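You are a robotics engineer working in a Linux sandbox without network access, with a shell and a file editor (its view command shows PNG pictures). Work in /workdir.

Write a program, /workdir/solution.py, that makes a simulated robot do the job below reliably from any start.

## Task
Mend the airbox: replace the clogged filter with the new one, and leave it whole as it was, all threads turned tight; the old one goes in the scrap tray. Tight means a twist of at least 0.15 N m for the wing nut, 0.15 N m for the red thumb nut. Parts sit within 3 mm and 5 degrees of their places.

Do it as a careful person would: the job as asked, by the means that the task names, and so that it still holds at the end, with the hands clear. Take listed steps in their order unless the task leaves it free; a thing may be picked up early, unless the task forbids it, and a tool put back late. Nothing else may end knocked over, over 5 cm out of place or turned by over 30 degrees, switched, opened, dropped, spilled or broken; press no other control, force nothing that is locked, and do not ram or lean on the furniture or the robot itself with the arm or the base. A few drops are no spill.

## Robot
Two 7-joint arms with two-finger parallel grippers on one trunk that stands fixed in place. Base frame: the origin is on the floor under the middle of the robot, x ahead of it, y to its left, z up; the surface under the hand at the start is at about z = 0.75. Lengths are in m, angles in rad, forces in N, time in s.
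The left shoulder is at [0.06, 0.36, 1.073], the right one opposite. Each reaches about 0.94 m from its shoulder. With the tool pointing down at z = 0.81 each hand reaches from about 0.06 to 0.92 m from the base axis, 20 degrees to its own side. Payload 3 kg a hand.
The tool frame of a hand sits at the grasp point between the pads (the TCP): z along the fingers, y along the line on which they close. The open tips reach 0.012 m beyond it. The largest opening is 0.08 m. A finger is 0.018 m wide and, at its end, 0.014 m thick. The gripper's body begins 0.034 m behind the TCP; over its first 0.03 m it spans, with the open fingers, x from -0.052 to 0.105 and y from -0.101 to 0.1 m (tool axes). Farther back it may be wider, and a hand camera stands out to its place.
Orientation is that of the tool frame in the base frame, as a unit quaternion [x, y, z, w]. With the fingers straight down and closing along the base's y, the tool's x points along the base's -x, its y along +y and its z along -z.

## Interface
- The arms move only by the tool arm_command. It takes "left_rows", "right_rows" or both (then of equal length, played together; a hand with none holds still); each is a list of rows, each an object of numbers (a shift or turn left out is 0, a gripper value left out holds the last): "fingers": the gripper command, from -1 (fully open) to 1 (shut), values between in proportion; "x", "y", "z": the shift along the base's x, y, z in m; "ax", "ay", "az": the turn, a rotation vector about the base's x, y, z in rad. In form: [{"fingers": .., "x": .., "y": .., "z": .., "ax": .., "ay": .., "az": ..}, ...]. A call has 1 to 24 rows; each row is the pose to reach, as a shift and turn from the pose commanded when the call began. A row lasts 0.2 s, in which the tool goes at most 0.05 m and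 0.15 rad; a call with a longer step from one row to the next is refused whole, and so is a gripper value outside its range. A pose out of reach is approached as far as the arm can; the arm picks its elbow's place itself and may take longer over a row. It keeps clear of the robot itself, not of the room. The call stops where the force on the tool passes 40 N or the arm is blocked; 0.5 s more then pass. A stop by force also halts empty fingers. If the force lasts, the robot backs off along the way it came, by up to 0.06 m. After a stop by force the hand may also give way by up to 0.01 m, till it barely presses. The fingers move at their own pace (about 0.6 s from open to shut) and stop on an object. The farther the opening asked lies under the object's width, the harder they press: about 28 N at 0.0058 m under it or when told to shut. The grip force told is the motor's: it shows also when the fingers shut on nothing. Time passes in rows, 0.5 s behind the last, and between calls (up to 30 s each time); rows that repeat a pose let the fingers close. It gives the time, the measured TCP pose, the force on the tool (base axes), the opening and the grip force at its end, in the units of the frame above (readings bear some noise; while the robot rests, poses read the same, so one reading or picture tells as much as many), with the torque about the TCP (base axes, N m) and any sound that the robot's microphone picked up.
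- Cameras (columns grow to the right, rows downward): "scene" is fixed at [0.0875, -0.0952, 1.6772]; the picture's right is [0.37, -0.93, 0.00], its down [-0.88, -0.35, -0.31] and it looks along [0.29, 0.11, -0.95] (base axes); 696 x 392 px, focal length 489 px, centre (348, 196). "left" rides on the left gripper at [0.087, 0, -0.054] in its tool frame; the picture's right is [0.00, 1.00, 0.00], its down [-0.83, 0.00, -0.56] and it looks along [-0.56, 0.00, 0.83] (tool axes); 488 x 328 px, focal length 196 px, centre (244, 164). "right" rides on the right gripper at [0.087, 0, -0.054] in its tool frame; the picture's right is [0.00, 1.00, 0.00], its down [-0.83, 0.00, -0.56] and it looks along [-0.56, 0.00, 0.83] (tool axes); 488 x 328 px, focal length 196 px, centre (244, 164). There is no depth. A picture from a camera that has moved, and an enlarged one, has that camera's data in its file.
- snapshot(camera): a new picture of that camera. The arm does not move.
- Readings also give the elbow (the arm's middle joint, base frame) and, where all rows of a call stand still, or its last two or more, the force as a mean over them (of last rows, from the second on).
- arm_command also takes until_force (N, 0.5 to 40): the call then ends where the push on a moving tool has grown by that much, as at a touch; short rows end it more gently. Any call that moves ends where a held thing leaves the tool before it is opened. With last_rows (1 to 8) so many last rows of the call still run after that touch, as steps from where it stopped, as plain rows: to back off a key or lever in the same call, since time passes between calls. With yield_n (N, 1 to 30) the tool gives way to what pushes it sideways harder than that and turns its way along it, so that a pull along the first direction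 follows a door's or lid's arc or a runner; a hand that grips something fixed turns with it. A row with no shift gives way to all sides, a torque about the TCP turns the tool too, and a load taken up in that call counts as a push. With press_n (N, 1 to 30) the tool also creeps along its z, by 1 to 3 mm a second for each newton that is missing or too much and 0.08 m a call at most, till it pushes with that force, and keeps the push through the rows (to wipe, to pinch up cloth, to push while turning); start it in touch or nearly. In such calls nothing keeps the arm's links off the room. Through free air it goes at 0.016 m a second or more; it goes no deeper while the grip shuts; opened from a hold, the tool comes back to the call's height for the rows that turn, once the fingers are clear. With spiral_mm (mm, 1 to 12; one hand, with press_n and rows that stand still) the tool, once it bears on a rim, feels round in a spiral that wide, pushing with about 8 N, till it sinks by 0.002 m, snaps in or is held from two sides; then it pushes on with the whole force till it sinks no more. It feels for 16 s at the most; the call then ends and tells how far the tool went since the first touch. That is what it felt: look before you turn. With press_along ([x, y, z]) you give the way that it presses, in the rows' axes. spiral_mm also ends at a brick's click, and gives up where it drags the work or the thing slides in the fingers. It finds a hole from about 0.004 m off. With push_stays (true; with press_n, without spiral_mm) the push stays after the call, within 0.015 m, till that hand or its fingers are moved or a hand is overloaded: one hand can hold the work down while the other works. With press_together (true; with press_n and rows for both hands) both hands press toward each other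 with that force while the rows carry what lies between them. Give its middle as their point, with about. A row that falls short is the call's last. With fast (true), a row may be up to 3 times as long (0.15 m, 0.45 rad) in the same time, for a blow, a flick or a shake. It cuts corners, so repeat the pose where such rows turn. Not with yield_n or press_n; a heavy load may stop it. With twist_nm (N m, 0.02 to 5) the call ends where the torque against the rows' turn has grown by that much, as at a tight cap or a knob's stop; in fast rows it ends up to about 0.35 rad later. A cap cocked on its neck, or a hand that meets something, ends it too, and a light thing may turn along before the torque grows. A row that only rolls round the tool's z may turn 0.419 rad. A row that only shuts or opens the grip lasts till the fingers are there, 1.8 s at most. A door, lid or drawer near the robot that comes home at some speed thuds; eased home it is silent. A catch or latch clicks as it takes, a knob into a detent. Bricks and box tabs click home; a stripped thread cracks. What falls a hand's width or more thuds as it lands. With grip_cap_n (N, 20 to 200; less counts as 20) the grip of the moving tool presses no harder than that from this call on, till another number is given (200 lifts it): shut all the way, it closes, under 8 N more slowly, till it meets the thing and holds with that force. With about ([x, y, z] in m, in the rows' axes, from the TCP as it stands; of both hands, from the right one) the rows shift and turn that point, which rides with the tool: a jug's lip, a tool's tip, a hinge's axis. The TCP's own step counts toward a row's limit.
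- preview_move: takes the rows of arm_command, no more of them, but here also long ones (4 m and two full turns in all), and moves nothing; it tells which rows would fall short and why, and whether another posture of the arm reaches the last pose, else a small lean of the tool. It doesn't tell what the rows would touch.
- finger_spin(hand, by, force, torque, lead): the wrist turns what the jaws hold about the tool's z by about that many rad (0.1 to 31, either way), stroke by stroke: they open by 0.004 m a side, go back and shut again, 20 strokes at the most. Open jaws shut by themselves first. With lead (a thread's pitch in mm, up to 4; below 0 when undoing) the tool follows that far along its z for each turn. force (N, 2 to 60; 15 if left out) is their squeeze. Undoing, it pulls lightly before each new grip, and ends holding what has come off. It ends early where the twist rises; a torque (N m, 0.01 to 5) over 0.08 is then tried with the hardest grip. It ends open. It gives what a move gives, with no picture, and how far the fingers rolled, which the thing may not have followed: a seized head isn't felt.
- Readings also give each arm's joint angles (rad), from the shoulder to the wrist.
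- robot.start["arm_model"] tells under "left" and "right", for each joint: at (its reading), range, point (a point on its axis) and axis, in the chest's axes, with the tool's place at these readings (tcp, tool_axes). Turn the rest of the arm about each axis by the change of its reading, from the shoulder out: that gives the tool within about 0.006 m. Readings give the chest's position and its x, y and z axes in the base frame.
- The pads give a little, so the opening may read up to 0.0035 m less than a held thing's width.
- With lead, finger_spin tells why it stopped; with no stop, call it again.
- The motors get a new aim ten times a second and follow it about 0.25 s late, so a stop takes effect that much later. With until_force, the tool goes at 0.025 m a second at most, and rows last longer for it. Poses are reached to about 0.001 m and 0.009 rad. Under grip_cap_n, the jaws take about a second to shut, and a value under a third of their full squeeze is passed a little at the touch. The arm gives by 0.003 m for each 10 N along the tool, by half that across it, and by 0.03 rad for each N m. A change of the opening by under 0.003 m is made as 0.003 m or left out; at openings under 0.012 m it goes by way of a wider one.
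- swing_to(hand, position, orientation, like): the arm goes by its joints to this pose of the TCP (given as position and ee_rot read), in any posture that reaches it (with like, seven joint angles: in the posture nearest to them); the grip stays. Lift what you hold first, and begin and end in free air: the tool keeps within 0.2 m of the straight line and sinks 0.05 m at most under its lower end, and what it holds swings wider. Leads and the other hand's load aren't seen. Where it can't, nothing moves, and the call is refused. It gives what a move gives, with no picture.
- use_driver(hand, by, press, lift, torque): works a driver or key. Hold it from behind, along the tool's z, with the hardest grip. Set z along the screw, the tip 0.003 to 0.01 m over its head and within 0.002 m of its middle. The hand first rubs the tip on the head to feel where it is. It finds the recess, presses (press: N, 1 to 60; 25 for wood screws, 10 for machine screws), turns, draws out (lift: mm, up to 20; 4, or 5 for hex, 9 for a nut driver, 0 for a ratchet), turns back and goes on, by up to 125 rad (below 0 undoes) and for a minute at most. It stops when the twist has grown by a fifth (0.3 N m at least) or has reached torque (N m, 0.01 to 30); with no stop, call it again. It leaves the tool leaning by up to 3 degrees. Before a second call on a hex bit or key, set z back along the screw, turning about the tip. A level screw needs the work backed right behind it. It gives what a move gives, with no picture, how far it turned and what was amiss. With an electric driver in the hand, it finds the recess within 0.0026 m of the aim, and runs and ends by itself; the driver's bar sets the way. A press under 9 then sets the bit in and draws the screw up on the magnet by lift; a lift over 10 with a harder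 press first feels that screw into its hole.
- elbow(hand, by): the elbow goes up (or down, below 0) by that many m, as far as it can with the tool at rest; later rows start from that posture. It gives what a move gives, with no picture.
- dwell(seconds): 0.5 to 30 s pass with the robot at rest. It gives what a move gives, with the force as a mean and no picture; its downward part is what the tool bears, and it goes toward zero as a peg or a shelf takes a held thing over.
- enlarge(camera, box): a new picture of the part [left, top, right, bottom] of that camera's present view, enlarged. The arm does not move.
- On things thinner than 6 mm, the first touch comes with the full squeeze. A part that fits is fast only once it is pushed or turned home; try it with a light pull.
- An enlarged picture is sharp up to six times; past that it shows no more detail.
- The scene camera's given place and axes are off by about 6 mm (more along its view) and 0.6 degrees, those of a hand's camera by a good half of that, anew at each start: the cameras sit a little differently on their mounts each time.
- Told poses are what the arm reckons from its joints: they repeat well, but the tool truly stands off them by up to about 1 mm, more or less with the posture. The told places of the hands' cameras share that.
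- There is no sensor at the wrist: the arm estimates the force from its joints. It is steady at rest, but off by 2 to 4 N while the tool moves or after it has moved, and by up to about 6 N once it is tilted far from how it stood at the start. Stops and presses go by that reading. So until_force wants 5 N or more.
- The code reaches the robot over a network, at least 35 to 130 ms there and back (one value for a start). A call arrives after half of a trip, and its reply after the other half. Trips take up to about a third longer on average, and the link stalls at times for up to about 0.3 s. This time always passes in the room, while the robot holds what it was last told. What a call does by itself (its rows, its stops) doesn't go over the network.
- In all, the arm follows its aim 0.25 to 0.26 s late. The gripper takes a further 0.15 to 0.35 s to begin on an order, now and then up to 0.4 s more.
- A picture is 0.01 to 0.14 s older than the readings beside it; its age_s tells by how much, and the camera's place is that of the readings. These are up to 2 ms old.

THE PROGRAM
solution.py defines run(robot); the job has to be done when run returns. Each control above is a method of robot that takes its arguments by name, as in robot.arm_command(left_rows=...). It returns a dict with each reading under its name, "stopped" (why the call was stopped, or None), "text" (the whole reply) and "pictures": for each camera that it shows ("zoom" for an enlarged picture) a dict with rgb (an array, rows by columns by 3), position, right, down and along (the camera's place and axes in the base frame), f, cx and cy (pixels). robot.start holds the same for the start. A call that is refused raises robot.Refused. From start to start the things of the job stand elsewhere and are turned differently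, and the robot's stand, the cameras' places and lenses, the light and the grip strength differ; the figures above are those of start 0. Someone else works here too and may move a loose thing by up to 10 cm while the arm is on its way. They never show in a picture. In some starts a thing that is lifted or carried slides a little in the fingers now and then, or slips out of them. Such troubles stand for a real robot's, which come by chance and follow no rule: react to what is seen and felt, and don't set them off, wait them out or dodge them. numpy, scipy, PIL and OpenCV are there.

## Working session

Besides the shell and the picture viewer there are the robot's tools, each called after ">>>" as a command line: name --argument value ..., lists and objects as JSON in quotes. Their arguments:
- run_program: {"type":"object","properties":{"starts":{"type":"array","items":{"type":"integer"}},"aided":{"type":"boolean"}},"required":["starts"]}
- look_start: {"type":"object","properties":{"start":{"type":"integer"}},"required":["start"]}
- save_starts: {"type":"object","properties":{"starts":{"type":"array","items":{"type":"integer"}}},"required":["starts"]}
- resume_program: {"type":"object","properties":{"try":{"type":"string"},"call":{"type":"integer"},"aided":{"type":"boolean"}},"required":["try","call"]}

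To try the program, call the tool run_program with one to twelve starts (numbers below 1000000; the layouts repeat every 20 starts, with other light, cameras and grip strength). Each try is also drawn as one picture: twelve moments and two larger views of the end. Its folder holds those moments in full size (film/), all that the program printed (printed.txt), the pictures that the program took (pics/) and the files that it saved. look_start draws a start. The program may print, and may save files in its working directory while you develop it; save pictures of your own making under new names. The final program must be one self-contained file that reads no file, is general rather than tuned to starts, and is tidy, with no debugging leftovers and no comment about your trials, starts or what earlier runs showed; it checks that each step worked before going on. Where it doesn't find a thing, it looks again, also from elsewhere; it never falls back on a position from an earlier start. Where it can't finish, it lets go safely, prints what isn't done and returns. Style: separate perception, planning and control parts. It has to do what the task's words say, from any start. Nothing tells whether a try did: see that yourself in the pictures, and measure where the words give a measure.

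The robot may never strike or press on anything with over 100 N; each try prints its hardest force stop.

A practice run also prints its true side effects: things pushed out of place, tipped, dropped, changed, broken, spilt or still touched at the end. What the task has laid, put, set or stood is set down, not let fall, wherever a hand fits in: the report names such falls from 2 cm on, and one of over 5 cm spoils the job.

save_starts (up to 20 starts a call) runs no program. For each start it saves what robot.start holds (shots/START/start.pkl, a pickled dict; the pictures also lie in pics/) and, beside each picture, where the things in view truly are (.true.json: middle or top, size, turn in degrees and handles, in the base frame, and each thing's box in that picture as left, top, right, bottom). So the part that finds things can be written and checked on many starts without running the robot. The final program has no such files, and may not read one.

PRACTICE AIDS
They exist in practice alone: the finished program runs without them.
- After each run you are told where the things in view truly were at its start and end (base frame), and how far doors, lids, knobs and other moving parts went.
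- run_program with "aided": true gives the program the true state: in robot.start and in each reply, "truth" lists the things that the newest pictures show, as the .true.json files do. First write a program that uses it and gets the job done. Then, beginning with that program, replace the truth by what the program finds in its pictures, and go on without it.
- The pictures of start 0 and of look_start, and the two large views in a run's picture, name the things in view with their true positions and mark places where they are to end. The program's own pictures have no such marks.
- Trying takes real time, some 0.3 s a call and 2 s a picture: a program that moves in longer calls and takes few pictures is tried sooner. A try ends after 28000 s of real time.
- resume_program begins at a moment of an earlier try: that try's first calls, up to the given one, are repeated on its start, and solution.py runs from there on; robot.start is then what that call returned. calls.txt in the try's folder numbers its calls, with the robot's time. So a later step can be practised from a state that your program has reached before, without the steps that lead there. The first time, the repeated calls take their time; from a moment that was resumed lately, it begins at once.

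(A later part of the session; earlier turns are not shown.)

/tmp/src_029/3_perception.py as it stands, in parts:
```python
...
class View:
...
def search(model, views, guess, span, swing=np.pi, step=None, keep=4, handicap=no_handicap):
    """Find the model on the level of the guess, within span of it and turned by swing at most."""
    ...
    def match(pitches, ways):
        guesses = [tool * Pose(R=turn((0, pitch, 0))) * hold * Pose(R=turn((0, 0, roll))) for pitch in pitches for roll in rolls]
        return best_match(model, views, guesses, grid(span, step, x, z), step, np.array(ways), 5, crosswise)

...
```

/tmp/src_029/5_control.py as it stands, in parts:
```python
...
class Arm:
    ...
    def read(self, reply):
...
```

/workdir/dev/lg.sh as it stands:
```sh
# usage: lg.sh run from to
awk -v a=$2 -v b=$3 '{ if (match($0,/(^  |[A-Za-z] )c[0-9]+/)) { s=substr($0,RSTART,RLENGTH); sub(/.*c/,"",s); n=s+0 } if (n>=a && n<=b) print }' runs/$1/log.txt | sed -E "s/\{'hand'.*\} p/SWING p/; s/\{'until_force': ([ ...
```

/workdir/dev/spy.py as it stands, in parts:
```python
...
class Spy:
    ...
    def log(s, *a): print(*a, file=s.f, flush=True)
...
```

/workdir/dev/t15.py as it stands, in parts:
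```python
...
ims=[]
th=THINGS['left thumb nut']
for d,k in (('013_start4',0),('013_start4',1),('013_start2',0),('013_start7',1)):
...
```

```bash
cd /workdir; grep -n "STEP c" runs/030_start82/log.txt | tail -1;  sh dev/lg.sh 030_start82 620 760 150 | sed 's/left thumb nut//' | grep -v "^step\|SWING" | awk '!/^  c/ || /n2[0-9] |n1[0-9] |uf|STOP|press/' | cut -c1-140 | head -70
```

```text
619:STEP c628 12
sight c621 cover at[0.4617,-0.0986,0.82] yaw9.1 err[0.66 0.44 0.  ] tyaw9.0 tilt0 0.7485
rise c628 right thumb nut at[0.474,-0.1782,0.8243] yaw-117.6 err[ 0.04 -0.2   0.34] tyaw-8.0 tilt0 0.7887 0.0003
STEP c628 12
sight c632  at[0.4063,-0.303,0.75] yaw89.8 err[ 0.32 -0.01  0.  ] tyaw91.0 tilt0 0.7827
grip c632  [0.406,-0.303,0.766,1.306,0.0]
  c633 t966 n5 uf8 p[0.4062,-0.3026,0.7884] y1.31 F[-0.8,-2.3,0.7] w0.0366 g0.0 q0.2,0.1  
  c634 t968 n6 uf8 p[0.4067,-0.3027,0.7653] y1.31 F[3.3,-1.3,0.0] w0.0366 g0.0 q0.3,0.0  
  c638 t974 n10  p[0.4495,-0.019,0.8881] y0.16 F[0.6,-0.9,-0.4] w0.0226 g34.2 q0.2,0.6  
sight c643 cover at[0.4617,-0.0987,0.82] yaw9.1 err[0.73 0.33 0.  ] tyaw9.0 tilt0 0.7372
hold c644  at[0.4488,-0.0192,0.8609] yaw9.5 err[ 0.78 -0.16 -0.14] tyaw25.0 tilt0 0.7635 p[ 0.32  0.21 15.14] r[-0.    0.13  0.  ]
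stud c645 [-0.56 -0.68  0.  ] 0.8061
  c647 t980 n1 uf8 p[0.4496,-0.0199,0.8599] y0.17 F[1.5,0.6,0.6] w0.0226 g34.1 q0.3,0.5  
  c648 t981 n1 uf8 p[0.4484,-0.0209,0.8549] y0.17 F[1.9,-0.6,-0.2] w0.0226 g34.1 q0.3,0.5  
  c649 t983 n6 uf6 p[0.4493,-0.0207,0.847] y0.17 F[1.0,-2.8,0.9] w0.0226 g34.2 q0.3,0.5  
  c650 t984 n5 uf6 p[0.4493,-0.0206,0.8452] y0.17 F[1.9,-2.6,0.8] w0.0226 g33.9 q0.4,0.5 STOP5 touch
fit c650  -0.0002 [ 0.45 -0.08]
rise c657  at[0.4482,-0.0213,0.8313] yaw9.5 err[ 0.24 -0.34  1.34] tyaw25.0 tilt0 0.7599 0.0073
sight c663  at[0.4476,-0.0203,0.8313] yaw9.5 err[-0.36  0.67  1.34] tyaw25.0 tilt0 0.7617
grip c664  [0.448,-0.02,0.847,0.159,0.0]
  c665 t995 n5 uf8 p[0.4479,-0.0198,0.8693] y0.16 F[2.1,-1.2,0.2] w0.0355 g0.1 q0.3,0.3  
  c666 t997 n6 uf8 p[0.4471,-0.0203,0.8474] y0.16 F[1.9,-1.2,2.6] w0.0355 g0.0 q0.3,0.3  
  c667 t1001 n12  p[0.4476,-0.0201,0.8459] y-2.64 F[0.7,-1.0,-1.5] w0.0231 g33.7 q0.5,0.9  
  c668 t1005 n17  p[0.4479,-0.0201,0.8455] y-0.36 F[0.9,-2.0,6.4] w0.0231 g33.9 q0.3,0.2  
  c669 t1011 n23  p[0.4479,-0.0199,0.8448] y-0.42 F[-0.1,-1.2,2.5] w0.023 g34.1 q0.3,0.2  
  c670 t1017 n23  p[0.4479,-0.02,0.8441] y-0.42 F[0.7,-0.3,2.4] w0.0228 g33.9 q0.3,0.2  
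  c671 t1024 n23  p[0.4477,-0.0202,0.8434] y-0.43 F[0.9,-1.6,2.7] w0.0228 g33.8 q0.3,0.2  
  c672 t1030 n23  p[0.4475,-0.0197,0.8428] y-0.43 F[-1.1,-0.9,1.9] w0.0224 g34.2 q0.3,0.2  
  c673 t1036 n23  p[0.4479,-0.0199,0.8424] y-0.44 F[2.6,0.0,3.8] w0.0224 g34.0 q0.3,0.2  
  c674 t1042 n23  p[0.4476,-0.0195,0.8419] y-0.43 F[2.5,-1.9,2.5] w0.0228 g34.0 q0.3,0.2  
  c675 t1048 n23  p[0.4485,-0.0205,0.8407] y-0.43 F[5.1,-0.3,1.6] w0.0226 g34.7 q0.3,0.1  
  c676 t1055 n22  p[0.4471,-0.0192,0.8404] y0.10 F[0.1,0.2,2.0] w0.023 g33.3 q0.3,0.2  
spun c676  [-0.01,-0.17,-0.18,-0.2,-0.2,-0.27,-0.13,-0.13,-0.12] 2.0000
  c687 t1068 n12  p[0.4474,-0.0198,0.8402] y-2.67 F[2.2,-1.5,-0.8] w0.023 g34.2 q0.5,0.8  
  c712 t1090 n10  p[0.4473,-0.0202,0.8401] y-2.59 F[1.8,-0.8,0.9] w0.0224 g34.3 q0.5,0.9  
done c722  0.2583 T([0.447,-0.02,0.833],-88.0,0) H([0.474,-0.097],-81.0)
  c727 t1103 n12  p[0.4648,-0.0579,0.9198] y1.76 F[3.7,-2.3,0.0] w0.0357 g0.0 q0.1,0.6  
  c728 t1106 n12  p[0.4812,-0.0951,0.92] y0.16 F[1.5,-1.4,0.0] w0.0357 g0.0 q0.1,0.5  
sight c730 cover at[0.4607,-0.0982,0.82] yaw9.1 err[ 0.68 -0.17  0.  ] tyaw9.0 tilt0 0.7519
rise c737  at[0.4465,-0.021,0.8256] yaw-76.6 err[-0.45 -1.03  1.61] tyaw2.0 tilt0 0.7455 0.0016
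sight c742  at[0.4468,-0.0211,0.8256] yaw-76.6 err[-0.25 -1.06  1.61] tyaw2.0 tilt0 0.7334
grip c742  [0.447,-0.021,0.842,0.158,0.0]
  c743 t1116 n5 uf8 p[0.4465,-0.0212,0.8636] y0.16 F[3.0,-1.0,-0.2] w0.0357 g0.0 q0.3,0.5  
  c744 t1118 n6 uf8 p[0.4476,-0.0208,0.8418] y0.16 F[2.7,-0.4,0.5] w0.0357 g0.1 q0.3,0.4  
  c746 t1125 n21  p[0.4473,-0.0206,0.842] y-2.59 F[2.3,-2.3,11.9] w0.0224 g33.8 q0.6,1.0  
  c748 t1132 n22  p[0.447,-0.0208,0.8431] y-2.18 F[1.9,-3.0,1.2] w0.0231 g33.9 q0.7,1.1  
  c749 t1138 n23  p[0.4465,-0.0208,0.8433] y-2.14 F[1.1,-1.7,-0.8] w0.0231 g33.5 q0.7,1.1  
  c750 t1145 n23  p[0.4471,-0.021,0.8445] y-2.13 F[1.8,-5.1,2.2] w0.0231 g33.7 q0.7,1.1  
  c751 t1151 n23  p[0.4463,-0.0203,0.8453] y-2.14 F[2.0,-1.3,2.7] w0.023 g33.9 q0.7,1.1  
  c752 t1158 n23  p[0.4466,-0.0211,0.8458] y-2.14 F[1.8,-1.7,2.1] w0.0228 g33.6 q0.7,1.1  
  c753 t1164 n23  p[0.4462,-0.0206,0.8457] y-2.14 F[1.7,-0.1,-1.2] w0.0223 g34.1 q0.7,1.1  
  c754 t1170 n23  p[0.4466,-0.0207,0.8466] y-2.14 F[0.3,-1.2,2.8] w0.0224 g34.3 q0.7,1.1  
  c759 t1178 n10  p[0.4582,-0.0454,0.9203] y2.81 F[1.2,-3.2,1.2] w0.0364 g0.1 q0.1,0.6  
  c760 t1181 n10  p[0.4694,-0.0705,0.9199] y1.48 F[1.9,-1.7,-0.7] w0.0364 g0.1 q0.1,0.5  
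```

```bash
cd /workdir; cat > dev/t31.py <<'EOF'
import glob,re,sys,numpy as np,collections
np.set_printoptions(precision=1,suppress=True,linewidth=200)
E=collections.defaultdict(list); D=collections.defaultdict(list); Ms=[]
for d in [d for a in sys.argv[1:] for d in sorted(glob.glob(f'runs/{a}_start*'))]:
    L=open(d+'/log.txt').read().splitlines(); cur=None; calls=[]
    for i,l in enumerate(L):
        m=re.match(r'rise c\d+ (.*?) at.*err\[(.*?)\]',l)
        if m: E[m[1].split()[-2]].append(float(m[2].split()[2]))
        m=re.match(r'grip c\d+ (.*?) \[',l)
        if m:
            nxt=[x for x in L[i+1:i+8] if x.startswith('  c')]
            for k,x in enumerate(nxt[:-1]):
                if ' n1  p' in x and k>=2:
                    g=lambda x:(float(re.search(r'F\[.*?, .*?, (.*?)\]',x)[1]),float(re.search(r'p\[.*?, .*?, (.*?)\]',x)[1]))
                    a,b=g(x),g(nxt[k+1])
                    if b[1]-a[1]>0.015: D[m[1].split()[-1 if 'nut' not in m[1] else -2]].append(b[0]-a[0])
                    break
        if l.startswith('felt'):
            f=[x for x in L[i-6:i] if x.startswith('fit')][-1]; Ms.append(d[5:8]+d[14:]+' '+re.sub(r' c\d+| nut|thumb ','',f[3:]+' ->'+l[4:]))
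for k,v in E.items(): print('rise err',k,len(v),np.percentile(v,[0,2,16,50,84,98,100]))
for k,v in D.items(): print('lift dF',k,len(v),np.percentile(v,[0,2,16,50,84,98,100]),np.sort(v)[:5])
print('\n'.join(Ms))
EOF
python3 dev/t31.py 028 029 030
```

```text
rise err thumb 189 [-1.1 -0.5 -0.1  0.1  0.5  1.4  2.3]
rise err wing 93 [-0.5 -0.4 -0.2  0.1  0.4  0.7  1.1]
lift dF thumb 139 [-9.1 -6.9 -2.6 -1.6 -0.3  1.2  2.6] [-9.1 -8.3 -7.7 -6.7 -4.6]
lift dF cover 78 [-6.2 -5.8 -4.3 -2.3 -0.6  0.2  0.5] [-6.2 -6.1 -5.6 -5.3 -5.3]
lift dF wing 63 [-3.7 -3.6 -2.5 -1.5 -0.1  1.2  1.8] [-3.7 -3.6 -3.5 -3.4 -3.3]
lift dF plate 65 [-4.9 -4.2 -3.1 -1.4 -0.3  0.9  1.1] [-4.9 -4.2 -4.1 -4.  -3.9]
lift dF filter 66 [-5.6 -3.9 -3.3 -1.9 -0.3  0.6  1.5] [-5.6 -3.9 -3.9 -3.8 -3.7]
02854  right nut 0.0045 [ 0.65 -0.23] -> right nut -0.0007 [0.45 2.57]
02964  right nut 0.0055 [-0.27  0.06] -> right nut 0.0005 [-0.57 -0.04]
03078  right nut 0.0044 [0.14 0.36] -> right nut -0.0008 [-4.16 -0.94]
03080  wing 0.0045 [ 0.27 -0.35] -> wing -0.0016 [ 1.37 -3.45]
03080  right nut 0.0037 [0.98 0.13] -> right nut -0.0012 [ 0.68 -3.47]
03081  right nut 0.0040 [0.21 0.11] -> right nut -0.0016 [-3.19 -1.29]
03082  wing 0.0066 [0.18 0.65] -> wing 0.0007 [-0.22  1.25]
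03083  left nut 0.0048 [0.28 0.14] -> left nut -0.0005 [-2.62  0.74]
03087  right nut 0.0047 [ 0.38 -0.23] -> right nut -0.0004 [ 0.98 -3.83]
```

```bash
cd /workdir; cat dev/tw.py; for s in 77 86 84 85; do echo start $s; python3 dev/tw.py 030_start$s 17 | grep -v "^wing" | cut -c1-700; done
```

```text
import sys,re
L=open(f'runs/{sys.argv[1]}/log.txt').read().splitlines(); o=[]
for l in L:
    if l.startswith('step'):
        m=re.match(r'step c(\d+) (.*?) (-?\d+\.\d+) (-?\d+\.\d+) (-?\d+\.\d+) (-?\d+\.\d+) (\d+\.\d+)(.*)',l)
        t=re.search(r'T\(\[(.*?)\], ([-\d.]+), \d+\) H\(\[(.*?)\], ([-\d.]+)',m[8])
        o.append(f"{float(m[3]):.1f}:{float(m[4])*100:.0f}/{float(m[6]):.0f}/{float(m[7])*1e4%100:.0f}"+(f"[{float(t[2]):.0f},{float(t[4]):.0f}]" if t else ''))
    elif l.startswith('done'): print(l[:40],'|',' '.join(o[-int(sys.argv[2]):]),'\n'); o=[]
start 77
done c450 wing nut 0.2909 T([0.389, 0.02 | 1.8:7/6/29 1.7:8/6/28 1.5:2/6/28 1.4:7/7/28 1.3:11/6/28[-93,-91] 1.2:7/7/27 1.1:-1/6/28 0.9:-1/6/26 0.8:-1/7/24 0.6:11/4/23[-103,-91] 0.6:4/6/23 0.4:19/6/23[-114,-91] 0.3:19/6/23[-117,-91] 0.3:19/6/23[-121,-91] 0.2:34/7/21[-125,-91] 0.1:31/7/21[-128,-91] 0.1:31/6/21[-132,-91] 

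done c605 right thumb nut 0.1937 T([0.38 | 1.4:11/5/97[-80,-92] 1.3:14/6/97[-84,-92] 1.3:23/6/96[-88,-92] 1.2:20/7/96[-91,-92] 1.1:14/5/94[-94,-92] 1.1:21/4/94[-98,-92] 1.0:21/6/93[-100,-92] 0.9:15/5/92[-104,-92] 0.8:16/5/95[-107,-92] 0.8:29/6/94[-110,-92] 99.0:21/5/3[-111,-92] 99.0:23/5/0[-111,-92] 99.0:13/3/98[-111,-92] 99.0:11/4/98[-111,-92] 99.0:15/4/97[-111,-92] 99.0:23/3/96[-111,-92] 99.0:27/3/95[-112,-93] 

done c719 left thumb nut 0.2516 T([0.391 | 2.4:3/7/11 2.2:-6/9/10 2.1:-5/8/10 2.0:-2/7/10 1.8:-1/7/10 1.7:-4/7/10 1.5:-2/7/10 1.4:1/10/9 1.3:2/7/9 1.1:15/6/9[-101,-93] 1.1:22/6/9[-104,-93] 1.0:26/6/9[-108,-93] 0.9:33/7/8[-112,-93] 99.0:21/4/10[-112,-93] 99.0:29/4/11[-113,-93] 99.0:25/2/9[-117,-94] 99.0:26/4/10[-118,-94] 

start 86
done c452 wing nut 0.3072 T([0.342, -0.0 | 1.8:7/9/25 1.6:-4/10/24 1.5:-6/10/24 1.3:5/8/23 1.2:9/8/19[83,-100] 1.1:-5/9/17 1.0:-1/8/17 0.8:14/8/15[80,-100] 0.8:7/8/14 0.6:14/8/14[69,-101] 0.6:9/7/13[66,-101] 0.5:9/6/13[62,-101] 0.4:8/7/13 0.3:25/6/13[51,-101] 0.2:26/7/12[47,-101] 0.1:32/8/12[44,-101] 0.1:41/7/12[40,-101] 

done c595 right thumb nut 0.2951 T([0.32 | 2.4:7/8/10 2.2:-5/10/10 2.1:1/9/9 2.0:-11/9/9 1.8:3/9/9 1.7:-6/10/9 1.5:-4/9/8 1.4:-4/8/8 1.3:3/9/8 1.1:16/9/7[42,-101] 1.1:26/7/7[38,-101] 1.0:23/9/3[35,-101] 0.9:39/11/2[32,-101] 99.0:30/4/98[30,-101] 99.0:27/6/0[27,-101] 99.0:34/2/99[27,-101] 99.0:27/2/98[27,-101] 

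done c716 left thumb nut 0.1919 T([0.357 | 1.5:8/7/1 1.3:3/6/1 1.2:0/7/1 1.1:20/6/0[-108,-102] 1.0:11/6/98[-108,-102] 0.9:1/6/96 0.8:12/6/93[-109,-102] 0.7:30/5/93[-111,-102] 0.6:13/5/92[-115,-102] 0.6:23/6/91[-118,-102] 99.0:18/3/0[-118,-102] 99.0:21/5/98[-118,-102] 99.0:15/4/97[-119,-102] 99.0:22/4/95[-119,-102] 99.0:10/2/94[-119,-102] 99.0:5/3/95[-119,-102] 99.0:24/2/94[-119,-102] 

start 84
done c425 wing nut 0.2882 T([0.517, 0.00 | 1.9:-2/5/22 1.8:-4/7/22 1.6:2/6/22 1.5:-9/5/21 1.3:5/6/21 1.2:7/4/18 1.1:-8/5/15 0.9:7/7/13 0.8:8/4/13 0.6:3/5/12 0.5:7/4/12 0.3:22/8/12[53,-101] 0.3:24/3/12[49,-101] 0.2:25/4/11[45,-101] 0.1:25/5/11[42,-101] 0.1:29/1/11[38,-101] 0.0:38/3/11[35,-101] 

done c570 right thumb nut 0.2015 T([0.50 | 2.0:5/6/6 1.8:-4/5/6 1.7:-1/6/6 1.5:10/4/5[-81,-102] 1.5:5/5/5 1.3:-1/7/5 1.2:17/6/5[-101,-102] 1.1:20/5/2[-105,-102] 1.1:16/5/2[-108,-102] 1.0:27/7/1[-111,-102] 99.0:18/4/0[-112,-102] 99.0:11/3/97[-112,-102] 99.0:10/3/96[-112,-102] 99.0:19/2/95[-112,-102] 99.0:7/2/94[-112,-102] 99.0:21/1/93[-114,-102] 99.0:23/0/92[-117,-102] 

done c677 left thumb nut 0.2664 T([0.533 | 2.2:6/4/5 2.1:5/4/5 2.0:-1/5/4 1.8:9/4/4[-82,-102] 1.8:11/5/4[-86,-102] 1.7:-2/2/4 1.5:2/3/3 1.4:-4/2/3 1.3:7/4/3 1.1:21/5/3[-122,-102] 1.1:19/3/2[-126,-102] 1.0:24/2/2[-130,-102] 0.9:34/2/2[-133,-102] 99.0:16/2/2[-133,-102] 99.0:35/1/1[-135,-102] 99.0:22/0/0[-138,-102] 99.0:33/1/0[-138,-102] 

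start 85
done c439 wing nut 0.2819 T([0.472, -0.0 | 1.8:6/6/29 1.6:2/7/28 1.5:1/6/28 1.3:4/7/28 1.2:13/8/28[83,-92] 1.1:1/6/27 1.0:3/5/23 0.8:0/6/20 0.7:12/7/18[80,-92] 0.6:13/6/18[77,-92] 0.6:13/6/18[73,-92] 0.5:9/8/18[69,-92] 0.4:21/6/18[66,-92] 0.3:29/6/18[62,-92] 0.3:22/6/18[58,-92] 0.2:25/7/17[55,-92] 0.1:37/5/17[51,-92] 

done c576 right thumb nut 0.3140 T([0.46 | 2.4:-6/7/7 2.2:-3/8/7 2.1:0/6/7 2.0:-6/6/6 1.8:-7/6/6 1.7:-9/8/6 1.5:-1/6/6 1.4:17/8/5[52,-92] 1.3:18/7/5[48,-92] 1.3:12/8/5[44,-92] 1.2:25/6/5[40,-92] 1.1:13/6/4[36,-92] 1.1:27/6/4[33,-92] 99.0:39/4/6[29,-92] 99.0:43/4/6[25,-92] 99.0:18/1/4[24,-92] 99.0:26/3/3[24,-92] 

done c696 left thumb nut 0.2044 T([0.475 | 1.8:7/5/4 1.7:-6/5/4 1.5:-6/7/3 1.4:4/4/3 1.3:12/5/3[2,-92] 1.2:4/5/2 1.1:15/4/1[-7,-92] 1.0:18/5/0[-10,-92] 0.9:13/3/0[-13,-92] 0.8:36/6/99[-15,-92] 99.0:21/4/2[-16,-93] 99.0:17/5/0[-16,-93] 99.0:9/4/99[-16,-93] 99.0:11/2/98[-16,-93] 99.0:8/3/97[-16,-93] 99.0:16/3/96[-16,-93] 99.0:8/2/95[-17,-93] 
```

```bash
cd /workdir && wc -l src/*.py && cat src/6_job.py
```

```text
    77 src/1_geometry.py
   231 src/2_models.py
   422 src/3_perception.py
   474 src/4_planning.py
   239 src/5_control.py
   693 src/6_job.py
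  2136 total

# ----------------------------------------------------------------------------
# Looking: where the camera goes, and what its pictures tell about the world
# ----------------------------------------------------------------------------

SURVEY = [(0.42, -0.2, 1.1, 0, 0.3), (0.42, 0.03, 1.1, 0, 0.3), (0.36, -0.1, 1.15, 0, 0.15), (0.48, 0.12, 1.1, 0.5, 0.3),
          (0.4, -0.18, 1.12, -0.5, 0.3)]
SEEN = 0.48  # the least likeness of a thing that is really there


class Eyes:
    def __init__(self, camera, pilot):
        self.camera, self.pilot, self.arm, self.world = camera, pilot, pilot.arm, pilot.world

    def view(self):
        world, tool = self.world, self.arm.pose
        riders = [(fingers_model(self.arm.opening), tool)]
        if world.held:
            riders.append((world.held.model, tool * world.hold))
        return self.camera.view(riders, [(thing.model, pose) for thing, pose in world.obstacles()])

    def survey(self):
        """Find the closed box, calibrate the camera on it, and find all else on the bench."""
        arm, world = self.arm, self.world
        for count in (2, 5, 5):
            arm.move(np.r_[arm.aim.p[:2], 1.12, 0, 0])
            views = []
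            for place in SURVEY[:count]:
                arm.move(place)
                views.append(self.view())
            box, score = find_closed_box(world.cover.model, views)
            if score > SEEN and self.calibrate_on(box, views) and self.find_surroundings(views):
                for part in world.parts:
                    if part is not world.new_filter:
                        world.put_inside(part)
                return
        raise Failure("the airbox, the new filter and the tray were not all found")

    def calibrate_on(self, box, far_views):
        arm, world = self.arm, self.world
        views = {0: list(far_views), 1: [], 2: []}
        for y, z, quarters in ((0, 0.18, 0), (0, 0.09, 0), (0, 0.09, 2), (0, 0.09, 1), (STUD_Y, 0.07, 0), (-STUD_Y, 0.07, 0)):
            yaw = box.yaw + quarters * np.pi / 2
            if abs(yaw - arm.aim_yaw) > 1:
                arm.roll(yaw)
            arm.move(np.r_[box.apply((0, y, z)), yaw, 0])
            view = self.view()
            views[quarters] += [view, self.camera.close_up(view, box.apply((0, 0, 0.02)), 0.045)]
        error, box, score = calibrate(views[0], views[2], views[1], world.cover.model, box)
        note("calibrated", error.p * 1000, score)
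        if score > 0.27:
            self.camera.error, world.housing.pose = error, box.moved((0, 0, -RIM))
        return score > 0.27

    def find_surroundings(self, views):
        world, box = self.world, self.world.housing.pose
        tray, tray_score = find_coloured(world.tray.model, views, BENCH)
        new_filter, filter_score = find_coloured(world.new_filter.model, views, BENCH)
        if min(tray_score, filter_score) < SEEN:
            return False
        corner, corner_score = find_bench_corner(views, box, tray)
        leaflet, leaflet_score = search(world.leaflet.model, views, Pose(box.p + (0.28, 0, 0)), 0.18, 0.35)
        note("surroundings", tray_score, filter_score, corner_score, leaflet_score)
        world.tray.pose, world.new_filter.pose, world.corner, world.leaflet.pose = tray, new_filter, corner, leaflet
        return True

    def close_ups(self, view, thing, pose):
        """The view, with enlarged pictures of what tells most about the thing's place."""
        world = self.world
        if thing is world.housing:
            balls = [(pose.apply((0, y, 0.076)), 0.02) for y in (-STUD_Y, STUD_Y)]
        elif thing is world.cover:
            balls = [(pose.apply((0, 0, 0.02)), 0.04)]
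        else:
            balls = [(pose.apply((0, 0, 0.7 * thing.model.height)), thing.model.radius + 0.008)] * (thing is not world.tray)
        return [view] + [self.camera.close_up(view, *ball) for ball in balls if view.shows(ball[0])]

    def sight(self, thing, view=None, span=0.012, swing=0.35):
        """Look for the thing on its level, near where it is thought to be, and note its pose. True if it is seen."""
        world, view = self.world, view or self.view()

        def stud_unseen(pose):
            tips = pose.apply([(0, y, SIDE_STUD_TOP) for y in (-STUD_Y, STUD_Y)])
            return float(thing is world.housing and not view.sample(view.clear(), tips).all())

        def near(views, guess):
            return search(thing.model, views, guess, 0.004, 0.003 / thing.model.radius, 0.0005)

        wide = search(thing.model, [view], thing.pose, span, np.pi if thing is world.wing_nut else swing, handicap=stud_unseen)
        pose, score = max(wide, near([view], thing.pose), key=lambda f: f[1])
        if score > 0.2:
            pose, score = near(self.close_ups(view, thing, pose), pose)
        note("sight", thing, pose, score)
        unmoved = np.linalg.norm(pose.p - thing.pose.p) < 0.003 and abs(wrap(pose.yaw - thing.pose.yaw)) < 0.03
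        seen = score > SEEN - 0.12 * unmoved
        if seen:
            world.update(thing, pose)
        return seen

    def locate(self, thing, view=None):
        """Update the thing's pose. True if it was where it was thought to be, so that the hand has not moved."""
        if self.sight(thing, view):
            return True
        self.hunt(thing)
        return False

    def check_box(self):
        """See where the box stands now."""
        box = self.world.housing.pose
        self.pilot.travel((*box.apply((0.02, 0, 0.17)), box.yaw, 0))
        if not self.sight(self.world.box, span=0.02):
            self.hunt(self.world.box)

    def hunt(self, thing):
        """Look from several places for a thing that is not where it was, or may not lie as it did."""
        world = self.world
        note("HUNT", thing)
        if thing in (world.box, world.housing, world.tray):
            found = self.hunt_standing(thing)
        elif thing in world.inside:
            found = self.hunt_standing(world.box) and self.examine(thing, thing.middle) or self.hunt_part(thing)
        else:
            found = self.hunt_part(thing)
        if not found:
            raise Failure(f"the {thing.name} was not found")

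    def hunt_standing(self, thing):
        """For a thing that can only have been shifted and turned on the bench."""
        return any(self.pilot.try_travel(place) and self.sight(thing, span=0.13, swing=np.pi)
                   for place in plan_lookouts(self.world, thing, thing.middle, (0.19, 0.24))[:4])

    def hunt_part(self, part):
        """For a part that may lie anywhere and anyhow."""
        tried = []
        for place, point in plan_search(self.world, part):
            for clue in self.clues(part, self.view(), point)[:3] if self.pilot.try_travel(place) else ():
                if sum(np.linalg.norm(clue - other) < 0.016 + 0.3 * part.model.radius for other in tried) < 2:
                    tried.append(clue)
                    if self.examine(part, clue):
                        return True
        return False

    def patches(self, part, view, z):
        """Places on the level z where the view shows patches of the part's colour that nothing known accounts for."""
        known = [(thing.model, pose) for thing, pose in self.world.obstacles(part) if thing is not self.world.tray]
        area = np.pi * part.model.radius ** 2
        return blobs(view, part.model.tint, z, 0.04 * area, 4 * area, known)

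    def clues(self, part, view, point):
        """Where the view, which looks at the point, suggests the middle of the part; likeliest first."""
        world, model = self.world, part.model.detailed
        if model.tint:
            hits = [world.first_hit(view.pose.p, place, part) for place in self.patches(part, view, BENCH + model.middle[2])]
            clues = [view.at_height(view.project(hit), hit[2] + model.middle[2]) if thing else hit
                     for hit, thing in hits if thing is not world.leaflet]
            clues = sorted((c for c in clues if world.has_room_for(part, c)), key=lambda c: np.linalg.norm(c - point))
        else:
            bench = np.r_[point[:2], BENCH]
            levels = [(bench, 0.16, [0.002]), (world.seat(part).p, 0.09, [0, 0.008, 0.016]),
                      (bench, 0.07, np.arange(0.012, world.top_near(point, model.radius + 0.04, part) - BENCH + 0.013, 0.01))]
            found = [search_lying(model, [view], base + model.middle, model.rests[:1], span, heights, 0.004,
                                  lambda pose: world.has_room_for(part, pose.apply(model.middle)))
                     for base, span, heights in levels if view.shows(base)]
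            found.sort(key=lambda f: 0.7 * np.linalg.norm((f[0].p - point)[:2]) - f[1])
            clues = [pose.apply(model.middle) for pose, score in found if score > 0.2]
        note("clues", part, np.round(clues, 3).tolist(), peek=True)
        return clues

    def examine(self, part, point):
        """Look at the point from two sides for the part, however it lies, and note its pose. True if it is there."""
        world, model, views, marks = self.world, part.model.detailed, [], []
        span, sure = 0.012 + 0.3 * model.radius, 0.6 if model.tint else 0.44 if part is world.cover else 0.53
        for place in plan_lookouts(world, part, point, model.radius + np.array([0.08, 0.12, 0.17]))[:6]:
            if len(views) < 2 and self.pilot.try_travel(place):
                view = self.view()
                near = [p for p in self.patches(part, view, point[2]) if np.linalg.norm(p - point) < 0.05] if part in world.nuts else []
                marks.append(near[0] if near else point)
                views.append(self.camera.close_up(view, (marks[-1] + point) / 2, model.radius + span + np.linalg.norm(marks[-1] - point) / 2))
        if not views:
            return False
        seen, miss = crossing([view.pose.p for view in views], marks)
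        if len(views) == 2 and miss < 0.005 and np.linalg.norm(seen - point) < 0.06:
            point = seen
        for _ in range(2):
            pose, score = search_lying(model, views, point, model.rests, span, np.arange(-0.6, 0.61, 0.15) * span,
                                       max(0.0015, model.radius / 30), partial(world.could_lie, part))
            note("examined", part, pose, pose.tilt, point.round(4).tolist(), score)
            if score < 0.7 * sure or np.abs(pose.apply(model.middle) - point).max() < 0.5 * span:
                break
            point = pose.apply(model.middle)
        if score < sure:
            return False
        if pose.tilt < 0.15:
            flat = Pose.level(*pose.p[:2], BENCH if abs(pose.p[2] - BENCH) < 0.003 else pose.p[2], pose.yaw)
            flat = refine(model, flat, views, ON_A_LEVEL if model.symmetry else ON_A_LEVEL_ROUND, 0.001)
            if likeness(model, flat, views)[0] > score - 0.04:
                pose = flat
        world.found(part, pose)
        return True

    def measure_hold(self, view):
        """Find how the part lies in the fingers. True if it is seen there."""
        world, tool = self.world, self.arm.pose
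        part = world.held
        views = self.close_ups(view, part, tool * world.hold)
        rolls = (-0.15, 0, 0.15) if part is world.wing_nut else [0]
        for span in (0.006, 0.016):
            pose, score = search_in_hand(part.model, views, tool, world.hold, rolls, span)
            note("hold", part, pose, score, tool.inverse() * pose)
            if score > SEEN:
                world.hold = tool.inverse() * pose
                return True
        return False

    def measure_stud(self, view, tip):
        pose, score = search(stud_model(), [self.camera.close_up(view, tip, 0.01)], Pose(tip), 0.003, step=0.0003)
        note("stud", (pose.p - tip) * 1000, score)
        return pose.p if score > SEEN else tip

    def rise_of(self, nut):
        """How far the nut stands over its seat, seen from over it and after a quarter turn; None if it is not on its stud."""
        arm, seat = self.arm, Pose((*nut.pose.p[:2], self.world.seat(nut).p[2]), nut.pose.R)
        views = self.close_ups(self.view(), nut, seat)
        arm.roll(arm.aim_yaw + np.copysign(np.pi / 2, arm.middle_yaw - arm.aim_yaw))
        views += self.close_ups(self.view(), nut, seat)
        pose, score = search_on_stud(nut.model, views, seat, np.pi / 2)
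        note("rise", nut, pose, score, pose.p[2] - seat.p[2])
        if score < SEEN or np.linalg.norm((pose.p - self.world.seat(nut).p)[:2]) > 0.004:
            return None
        nut.pose = pose
        return pose.p[2] - seat.p[2]


# ----------------------------------------------------------------------------
# Handling: taking parts, setting them down and fitting them
# ----------------------------------------------------------------------------


class Handler:
    def __init__(self, eyes):
        self.eyes, self.pilot, self.arm, self.world = eyes, eyes.pilot, eyes.arm, eyes.world
        self.in_doubt = False  # whether the held part may lie in the fingers otherwise than thought

    def make_room(self, part):
        """Move a neighbour aside if the hand cannot get at the part."""
        if not plan_grips(self.world, part) and (other := in_the_way(self.world, part)):
            note("MAKE ROOM", other)
            self.set_aside(other, [(part.middle, 0.11 + other.model.radius)])

    def hover_over(self, part, failed=()):
        """Bring the hand to a little short of the best grip that it can get to. Gives that grip."""
        grips = [place for place, _ in plan_grips(self.world, part, failed)[:8]]
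        if not grips:
            raise Failure(f"the {part.name} lies where the hand cannot get at it")
        return grips[self.pilot.travel_to_any([backed(grip, HOVER) for grip in grips])]

    def reach_for(self, part, failed, roll=0.0):
        """Find the part and bring the open fingers round it. Grips that do not work are added to those that failed."""
        arm, eyes, hunted = self.arm, self.eyes, bool(failed)
        for _ in range(6):
            self.make_room(part)
            if abs(arm.opening - part.ready) > 0.003:
                arm.grip(part.ready)
            if arm.askew:
                self.pilot.start_afresh()
            self.hover_over(part, failed)
            if part.pose.tilt > 0.05 or eyes.sight(part) or hunted:
                goal = self.hover_over(part, failed) + (0, 0, 0, roll, 0)
                note("grip", part, goal.round(3).tolist())
                if arm.roll(goal[3]) and arm.move(backed(goal, 0.022), step=0.005, until_force=8):
                    arm.settle_on(goal, step=0.004, until_force=8)
                if np.linalg.norm(arm.pose.p - goal[:3]) < 0.003:
                    return
                failed.append(goal)
                arm.move(backed(goal, HOVER))
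            eyes.hunt(part)
< truncated lines 285-365 >
..., 0.0)
                    eyes.locate(tray)
                    return world.in_tray(part)
            except Blocked:
                if world.held is None:
                    raise
        raise Failure(f"the {part.name} does not go into the tray")

    def aim_at_stud(self):
        """Bring the held part over its stud, and measure both. Gives the stud's tip, or None if the part hides too much."""
        world, eyes = self.world, self.eyes
        part = world.held
        for _ in range(5):
            box = world.housing.pose
            over = world.stud_tip(part) + (box.R @ (0.08, 0, 0.05) if part is world.cover else 0.025 * UP)
            self.pilot.travel((*over + world.hold.p[2] * UP, box.yaw, 0))
            view = eyes.view()
            if not eyes.sight(world.box, view):
                if part is world.cover:
                    return None
                eyes.hunt(world.box)
            elif abs(wrap(world.housing.pose.yaw - box.yaw)) < 0.1:
                eyes.measure_hold(view)
                tip = world.stud_tip(part)
                return eyes.measure_stud(view, tip) if part in world.nuts else tip
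        raise Failure("the box does not stay in its place")

    def fit(self, level):
        """Put the held part over its stud and lower it to the level. False if it does not go on as it is held."""
        arm, world, checked = self.arm, self.world, self.pilot.checked
        part = world.held
        for _ in range(3):
            tip = self.aim_at_stud() if fit_for_stud(part, world.hold) else None
            if tip is None or not fit_for_stud(part, world.hold):
                return False
            yaw = world.housing.pose.yaw - wrap((Pose(R=DOWN) * world.hold).yaw, np.pi) * (part is world.cover)
            place = setting_place(part, world.hold, tip, yaw)
            checked(arm.move(raised(place, 0.018)))
            entered = (checked(arm.move(raised(place, 0.009), until_force=8))
                       and checked(arm.settle_on(raised(place, 0.003), until_force=8))
                       and checked(arm.settle_on(raised(place, -0.004), until_force=6, step=0.0015)))
            gap = self.press_down(level) if entered else self.gap_over(level)
            note("fit", part, gap, (arm.pose.p - place[:3])[:2] * 1000)
            if gap > 0.002:
                checked(arm.feel_in())
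                gap = self.gap_over(level) if self.gap_over(level) < 0.002 else self.press_down(level)
                note("felt", part, gap, (arm.pose.p - place[:3])[:2] * 1000)
            if -0.0035 < gap < 0.002:
                return True
            checked(arm.rise(place[2] + 0.015 - arm.aim.p[2], 0.01))
        return False

    def install(self):
        """Fit the held part, or else set it aside to take it afresh. True if it is seen in its place."""
        world, eyes = self.world, self.eyes
        part = world.held
        level = world.seat(part).p[2] + LOOSE * (part in world.nuts)
        if self.in_doubt or not self.fit(level):
            self.in_doubt = True
            self.park()
            eyes.check_box()
            return False
        self.let_go(level)
        world.put_inside(part, part.pose)
        if part in world.nuts and eyes.rise_of(part) is None:
            eyes.hunt(part)
        elif part not in world.nuts:
            eyes.locate(part)
        return part in world.inside and abs(part.pose.p[2] - level) < 0.003

    def recover(self, part):
        """Find a part that has left the fingers."""
        arm = self.arm
        part.pose, self.world.held = Pose.level(*arm.pose.p[:2], BENCH, (arm.pose * self.world.hold).yaw), None
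        note("SLIPPED", part, arm.pose.p, peek=True)
        arm.grip(part.ready)
        arm.rise(HOVER)
        self.eyes.hunt(part)

    def carry(self, part, deliver, good_enough=lambda: False):
        """Take the part and deliver it; take it again where that fails, unless it has come to lie well enough."""
        for _ in range(10):
            try:
                self.pick(part)
                if deliver():
                    return
            except Slipped:
                self.recover(part)
            if good_enough():
                return
        raise Failure(f"the {part.name} could not be put in its place")

    def set_aside(self, part, avoid=()):
        world = self.world
        self.carry(part, partial(self.park, avoid), lambda: not avoid and part not in world.inside and stands_free(world, part))


# ----------------------------------------------------------------------------
# Threads
# ----------------------------------------------------------------------------

PITCH = 0.001 / (2 * np.pi)  # metres that a nut travels for each radian
LOOSE = 0.0062  # how high a nut lies over its seat when it is off the thread
TIGHT = 0.15


class Spanner:
    """Turns nuts with the fingers. The box stands loose on the bench, so the hand leans on it while it twists hard."""

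    def __init__(self, handler):
        self.handler, self.eyes, self.arm, self.world = handler, handler.eyes, handler.arm, handler.world

    def reach(self, nut):
        """Bring the fingers round the nut, and give its rise. The wing nut is turned by its hub, with the wings between the fingers."""
        self.handler.reach_for(nut, [], np.pi / 2 * nut.flat_sided)
        return nut.pose.p[2] - self.world.seat(nut).p[2]

    def grip_point(self, nut, rise):
        return np.r_[nut.pose.p[:2], self.world.seat(nut).p[2] + nut.grip_z + np.clip(rise, 0, LOOSE)]

    def stroke(self, nut, way):
        """The hand's yaw at the start of the next stroke, and its sweep; way is 1 to undo, -1 to do up."""
        arm = self.arm
        if not nut.flat_sided:
            return arm.middle_yaw - 2 * way, 4.0 * way
        start = arm.middle_yaw - 0.8 * way
        start += wrap(arm.aim_yaw - start, np.pi)
        return start, arm.middle_yaw + way * np.pi / 2 - start

    def leave(self, nut):
        """Let go of the nut, and see where the box and the nut now are. Gives its rise, which is endless if it is off its stud."""
        arm = self.arm
        arm.grip(nut.ready)
        arm.rise(HOVER)
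        yaw = arm.aim_yaw + np.pi / 2
        self.eyes.check_box()
        nut.pose = Pose.level(*nut.pose.p, yaw)
        for _ in range(3):
            self.handler.hover_over(nut)
            rise = self.eyes.rise_of(nut)
            if rise is not None:
                return rise
            self.eyes.hunt(nut)
            if nut not in self.world.inside:
                return np.inf
        raise Failure(f"the {nut.name} is not seen on its stud")

    def unscrew(self, nut):
        arm = self.arm
        for _ in range(4):
            rise = self.reach(nut)
            start, sweep = self.stroke(nut, 1)
            going = (arm.regrip(nut.ready, self.grip_point(nut, rise), start)
                     and arm.twist_through([0.0] + steps(0, 0.6, 0.08) + steps(0.6, sweep, 0.3), 15))
            arm.ease_off()
            while going and rise + sweep * PITCH < LOOSE + 3 * PITCH:
                rise += sweep * PITCH
                start, sweep = self.stroke(nut, 1)
                going = arm.regrip(nut.ready, self.grip_point(nut, rise + 2 * PITCH), start, sweep)
            if self.leave(nut) > LOOSE - 0.0012 and (going or nut not in self.world.inside):
                return
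        raise Failure(f"the {nut.name} does not come loose")

    def run_down(self, nut, rise, until):
        """Spin the free nut down to that rise, or until it resists. False if a stroke was stopped."""
        arm, felt = self.arm, []
        while rise > until + 0.3 * PITCH and not (len(felt) > 2 and min(felt[-2:]) > np.median(felt[:-2]) + 0.18):
            start, sweep = self.stroke(nut, -1)
            sweep = max(sweep, (until - rise) / PITCH)
            point = self.grip_point(nut, rise - 2 * PITCH)
            if rise < LOOSE - 2 * PITCH:
                going = arm.regrip(nut.ready, point, start, sweep, lean=4)
            else:
                going = arm.regrip(nut.ready, point, start) and arm.twist_through([0.0] + steps(0, sweep, 0.25), 6)
            if not going:
                return False
            rise += sweep * PITCH
            felt.append(arm.felt_twist())
        note("spun", nut, np.round(felt, 2).tolist(), arm.push)
        arm.ease_off()
        return True

    def idle_twists(self, nut):
        """What the twist reads while the open hand rolls as it does in tightening."""
        arm, felt = self.arm, []
        arm.grip(nut.ready)
        for _ in range(6):
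            arm.twist_through([-0.08] * 2)
            felt.append(arm.felt_twist())
        arm.roll(arm.aim_yaw + 0.48)
        return felt

    def take_hold(self, nut, rise):
        """Grip the nut afresh for tightening. Gives how far the hand can then roll."""
        self.arm.ease_off()
        start, sweep = self.stroke(nut, -1)
        self.arm.regrip(nut.ready, self.grip_point(nut, rise), start)
        return 0.4 - sweep

    def tighten(self, nut, rise):
        """Turn the nut in small steps until it resists. Gives the twist that it then bears."""
        arm, idle = self.arm, self.idle_twists(nut)
        felt, twists, zero, left = [], np.zeros(4), np.median(idle), 0.0
        while rise > -8 * PITCH and np.sum(twists > 0.1) < 20 and twists[-4:].mean() < (0.27 if nut.flat_sided else 0.19):
            if left <= 0:
                left = self.take_hold(nut, rise)
            angle = 0.07 if twists[-1] > 0.08 else 0.14
            if not arm.twist_through([-angle] * 2, 11):
                break
            rise, left = rise - angle * PITCH, left - angle
            felt.append(arm.felt_twist())
            zero = np.median(idle + felt[:-8])
            twists = np.r_[np.zeros(4), felt - zero]
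            note("step", nut, rise / PITCH, twists[-1], arm.twist, arm.push, arm.pose.p[2], peek=twists[-1] > 0.08)
            if arm.pose.p[2] < self.grip_point(nut, rise)[2] - 0.002:
                if not nut.flat_sided and twists[-3:].mean() > 0.08:
                    break
                left = 0.0
        twist = twists[-4:].mean()
        if not nut.flat_sided and twist < 0.26:
            twist = max(twist, self.wring(nut, zero))
        arm.ease_off()
        return twist

    def wring(self, nut, zero):
        """The last of the turn for a round nut. The pads pass on more twist the less the hand leans, so the lean fades."""
        arm, twists = self.arm, []
        self.take_hold(nut, 0.0)
        for lean in (8, 7, 6, 5, 4, 3, 3):
            arm.twist_through([-0.08] * 2, lean)
            twists.append(arm.felt_twist() - zero)
            note("step", nut, 99.0, twists[-1], arm.twist, arm.push, arm.pose.p[2], peek=True)
            if len(twists) > 3 and np.mean(twists[-4:]) > 0.24:
                break
        return np.mean(twists[-4:])

    def screw_down(self, nut):
        """Gives the twist that the nut was tightened to, or None if it has to be put on its stud again."""
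        rise, margin = LOOSE, 3.5 * PITCH
        for attempt in range(4):
            self.reach(nut)
            twist = self.tighten(nut, min(rise, margin)) if self.run_down(nut, rise, margin) else 0.0
            note("done", nut, twist, peek=True)
            rise, margin = self.leave(nut), 10 * PITCH
            if nut not in self.world.inside:
                return None
            if rise < 0.0015 and (twist > TIGHT + 0.02 or attempt >= 2):
                return twist
            if rise > 0.0015 and twist > TIGHT:
                self.unscrew(nut)
                return None
            rise = max(rise, 0.0)
        raise Failure(f"the {nut.name} does not screw down")


# ----------------------------------------------------------------------------
# The job
# ----------------------------------------------------------------------------


class Job:
    def __init__(self, robot):
        self.robot, self.arm, self.world = robot, Arm(robot, "right"), World()
        self.pilot = Pilot(self.arm, self.world)
        self.camera = Camera(robot, "right")
        self.eyes = Eyes(self.camera, self.pilot)
        self.handler = Handler(self.eyes)
        self.spanner = Spanner(self.handler)

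    def get_ready(self):
        """Take the left arm out of the way, and look the bench over."""
        left = Arm(self.robot, "left")
        left.move(np.r_[left.aim.p[:2], 1.15, left.aim_yaw, 0])
        left.move((0.32, 0.58, 1.15, 0, 0))
        self.eyes.survey()

    def take_off(self, part):
        if part in self.world.nuts:
            self.spanner.unscrew(part)
        self.handler.set_aside(part)

    def scrap(self, part):
        self.handler.carry(part, self.handler.scrap)

    def put_on(self, part):
        self.handler.carry(part, self.handler.install)

    def screw_on(self, nut):
        for _ in range(3):
            self.put_on(nut)
            twist = self.spanner.screw_down(nut)
            if twist is not None:
                print(f"The {nut.name} bears {twist:.2f} N m" + ("." if twist >= TIGHT else ", so it may not be tight."))
                return
        raise Failure(f"the {nut.name} does not take its thread")

    def withdraw(self):
        """Set down what the hand still holds, and take the hand clear."""
        arm, world = self.arm, self.world
        if world.held:
            with suppress(Failure, Slipped):
                self.handler.park()
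        if world.held:
            arm.rise(BENCH - arm.pose.p[2], 0.005, until_force=7)
            self.handler.let_go(BENCH)
        elif arm.squeeze > 10:
            arm.grip(arm.opening + 0.012)
        if world.corner is None or not self.pilot.try_travel(free_air(world)):
            arm.rise(max(BENCH + 0.24 - arm.pose.p[2], 0), until_force=15)

    def steps(self):
        """(what is to be done, how, with which part), in order."""
        world = self.world
        off = (*world.thumb_nuts, world.cover, world.wing_nut, world.plate)
        on = (world.new_filter, world.plate, world.wing_nut, world.cover, *world.thumb_nuts)
        return ([("find the parts", self.get_ready)]
                + [(f"take off the {part.name}", partial(self.take_off, part)) for part in off]
                + [("put the clogged filter in the tray", partial(self.scrap, world.old_filter))]
                + [(f"fit the {part.name}", partial(self.screw_on if part in world.nuts else self.put_on, part)) for part in on])

    def run(self):
        to_do = self.steps()
        try:
            while to_do:
                note("STEP", 13 - len(to_do))
                to_do[0][1]()
                del to_do[0]
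            print("The airbox is mended.")
        except Exception as trouble:
            note("TROUBLE", traceback.format_exc())
            print(f"Stopped: {trouble}. Not done: {'; '.join(words for words, _ in to_do)}.")
        with suppress(Failure, self.robot.Refused):
            self.withdraw()


def run(robot):
    Job(robot).run()
```

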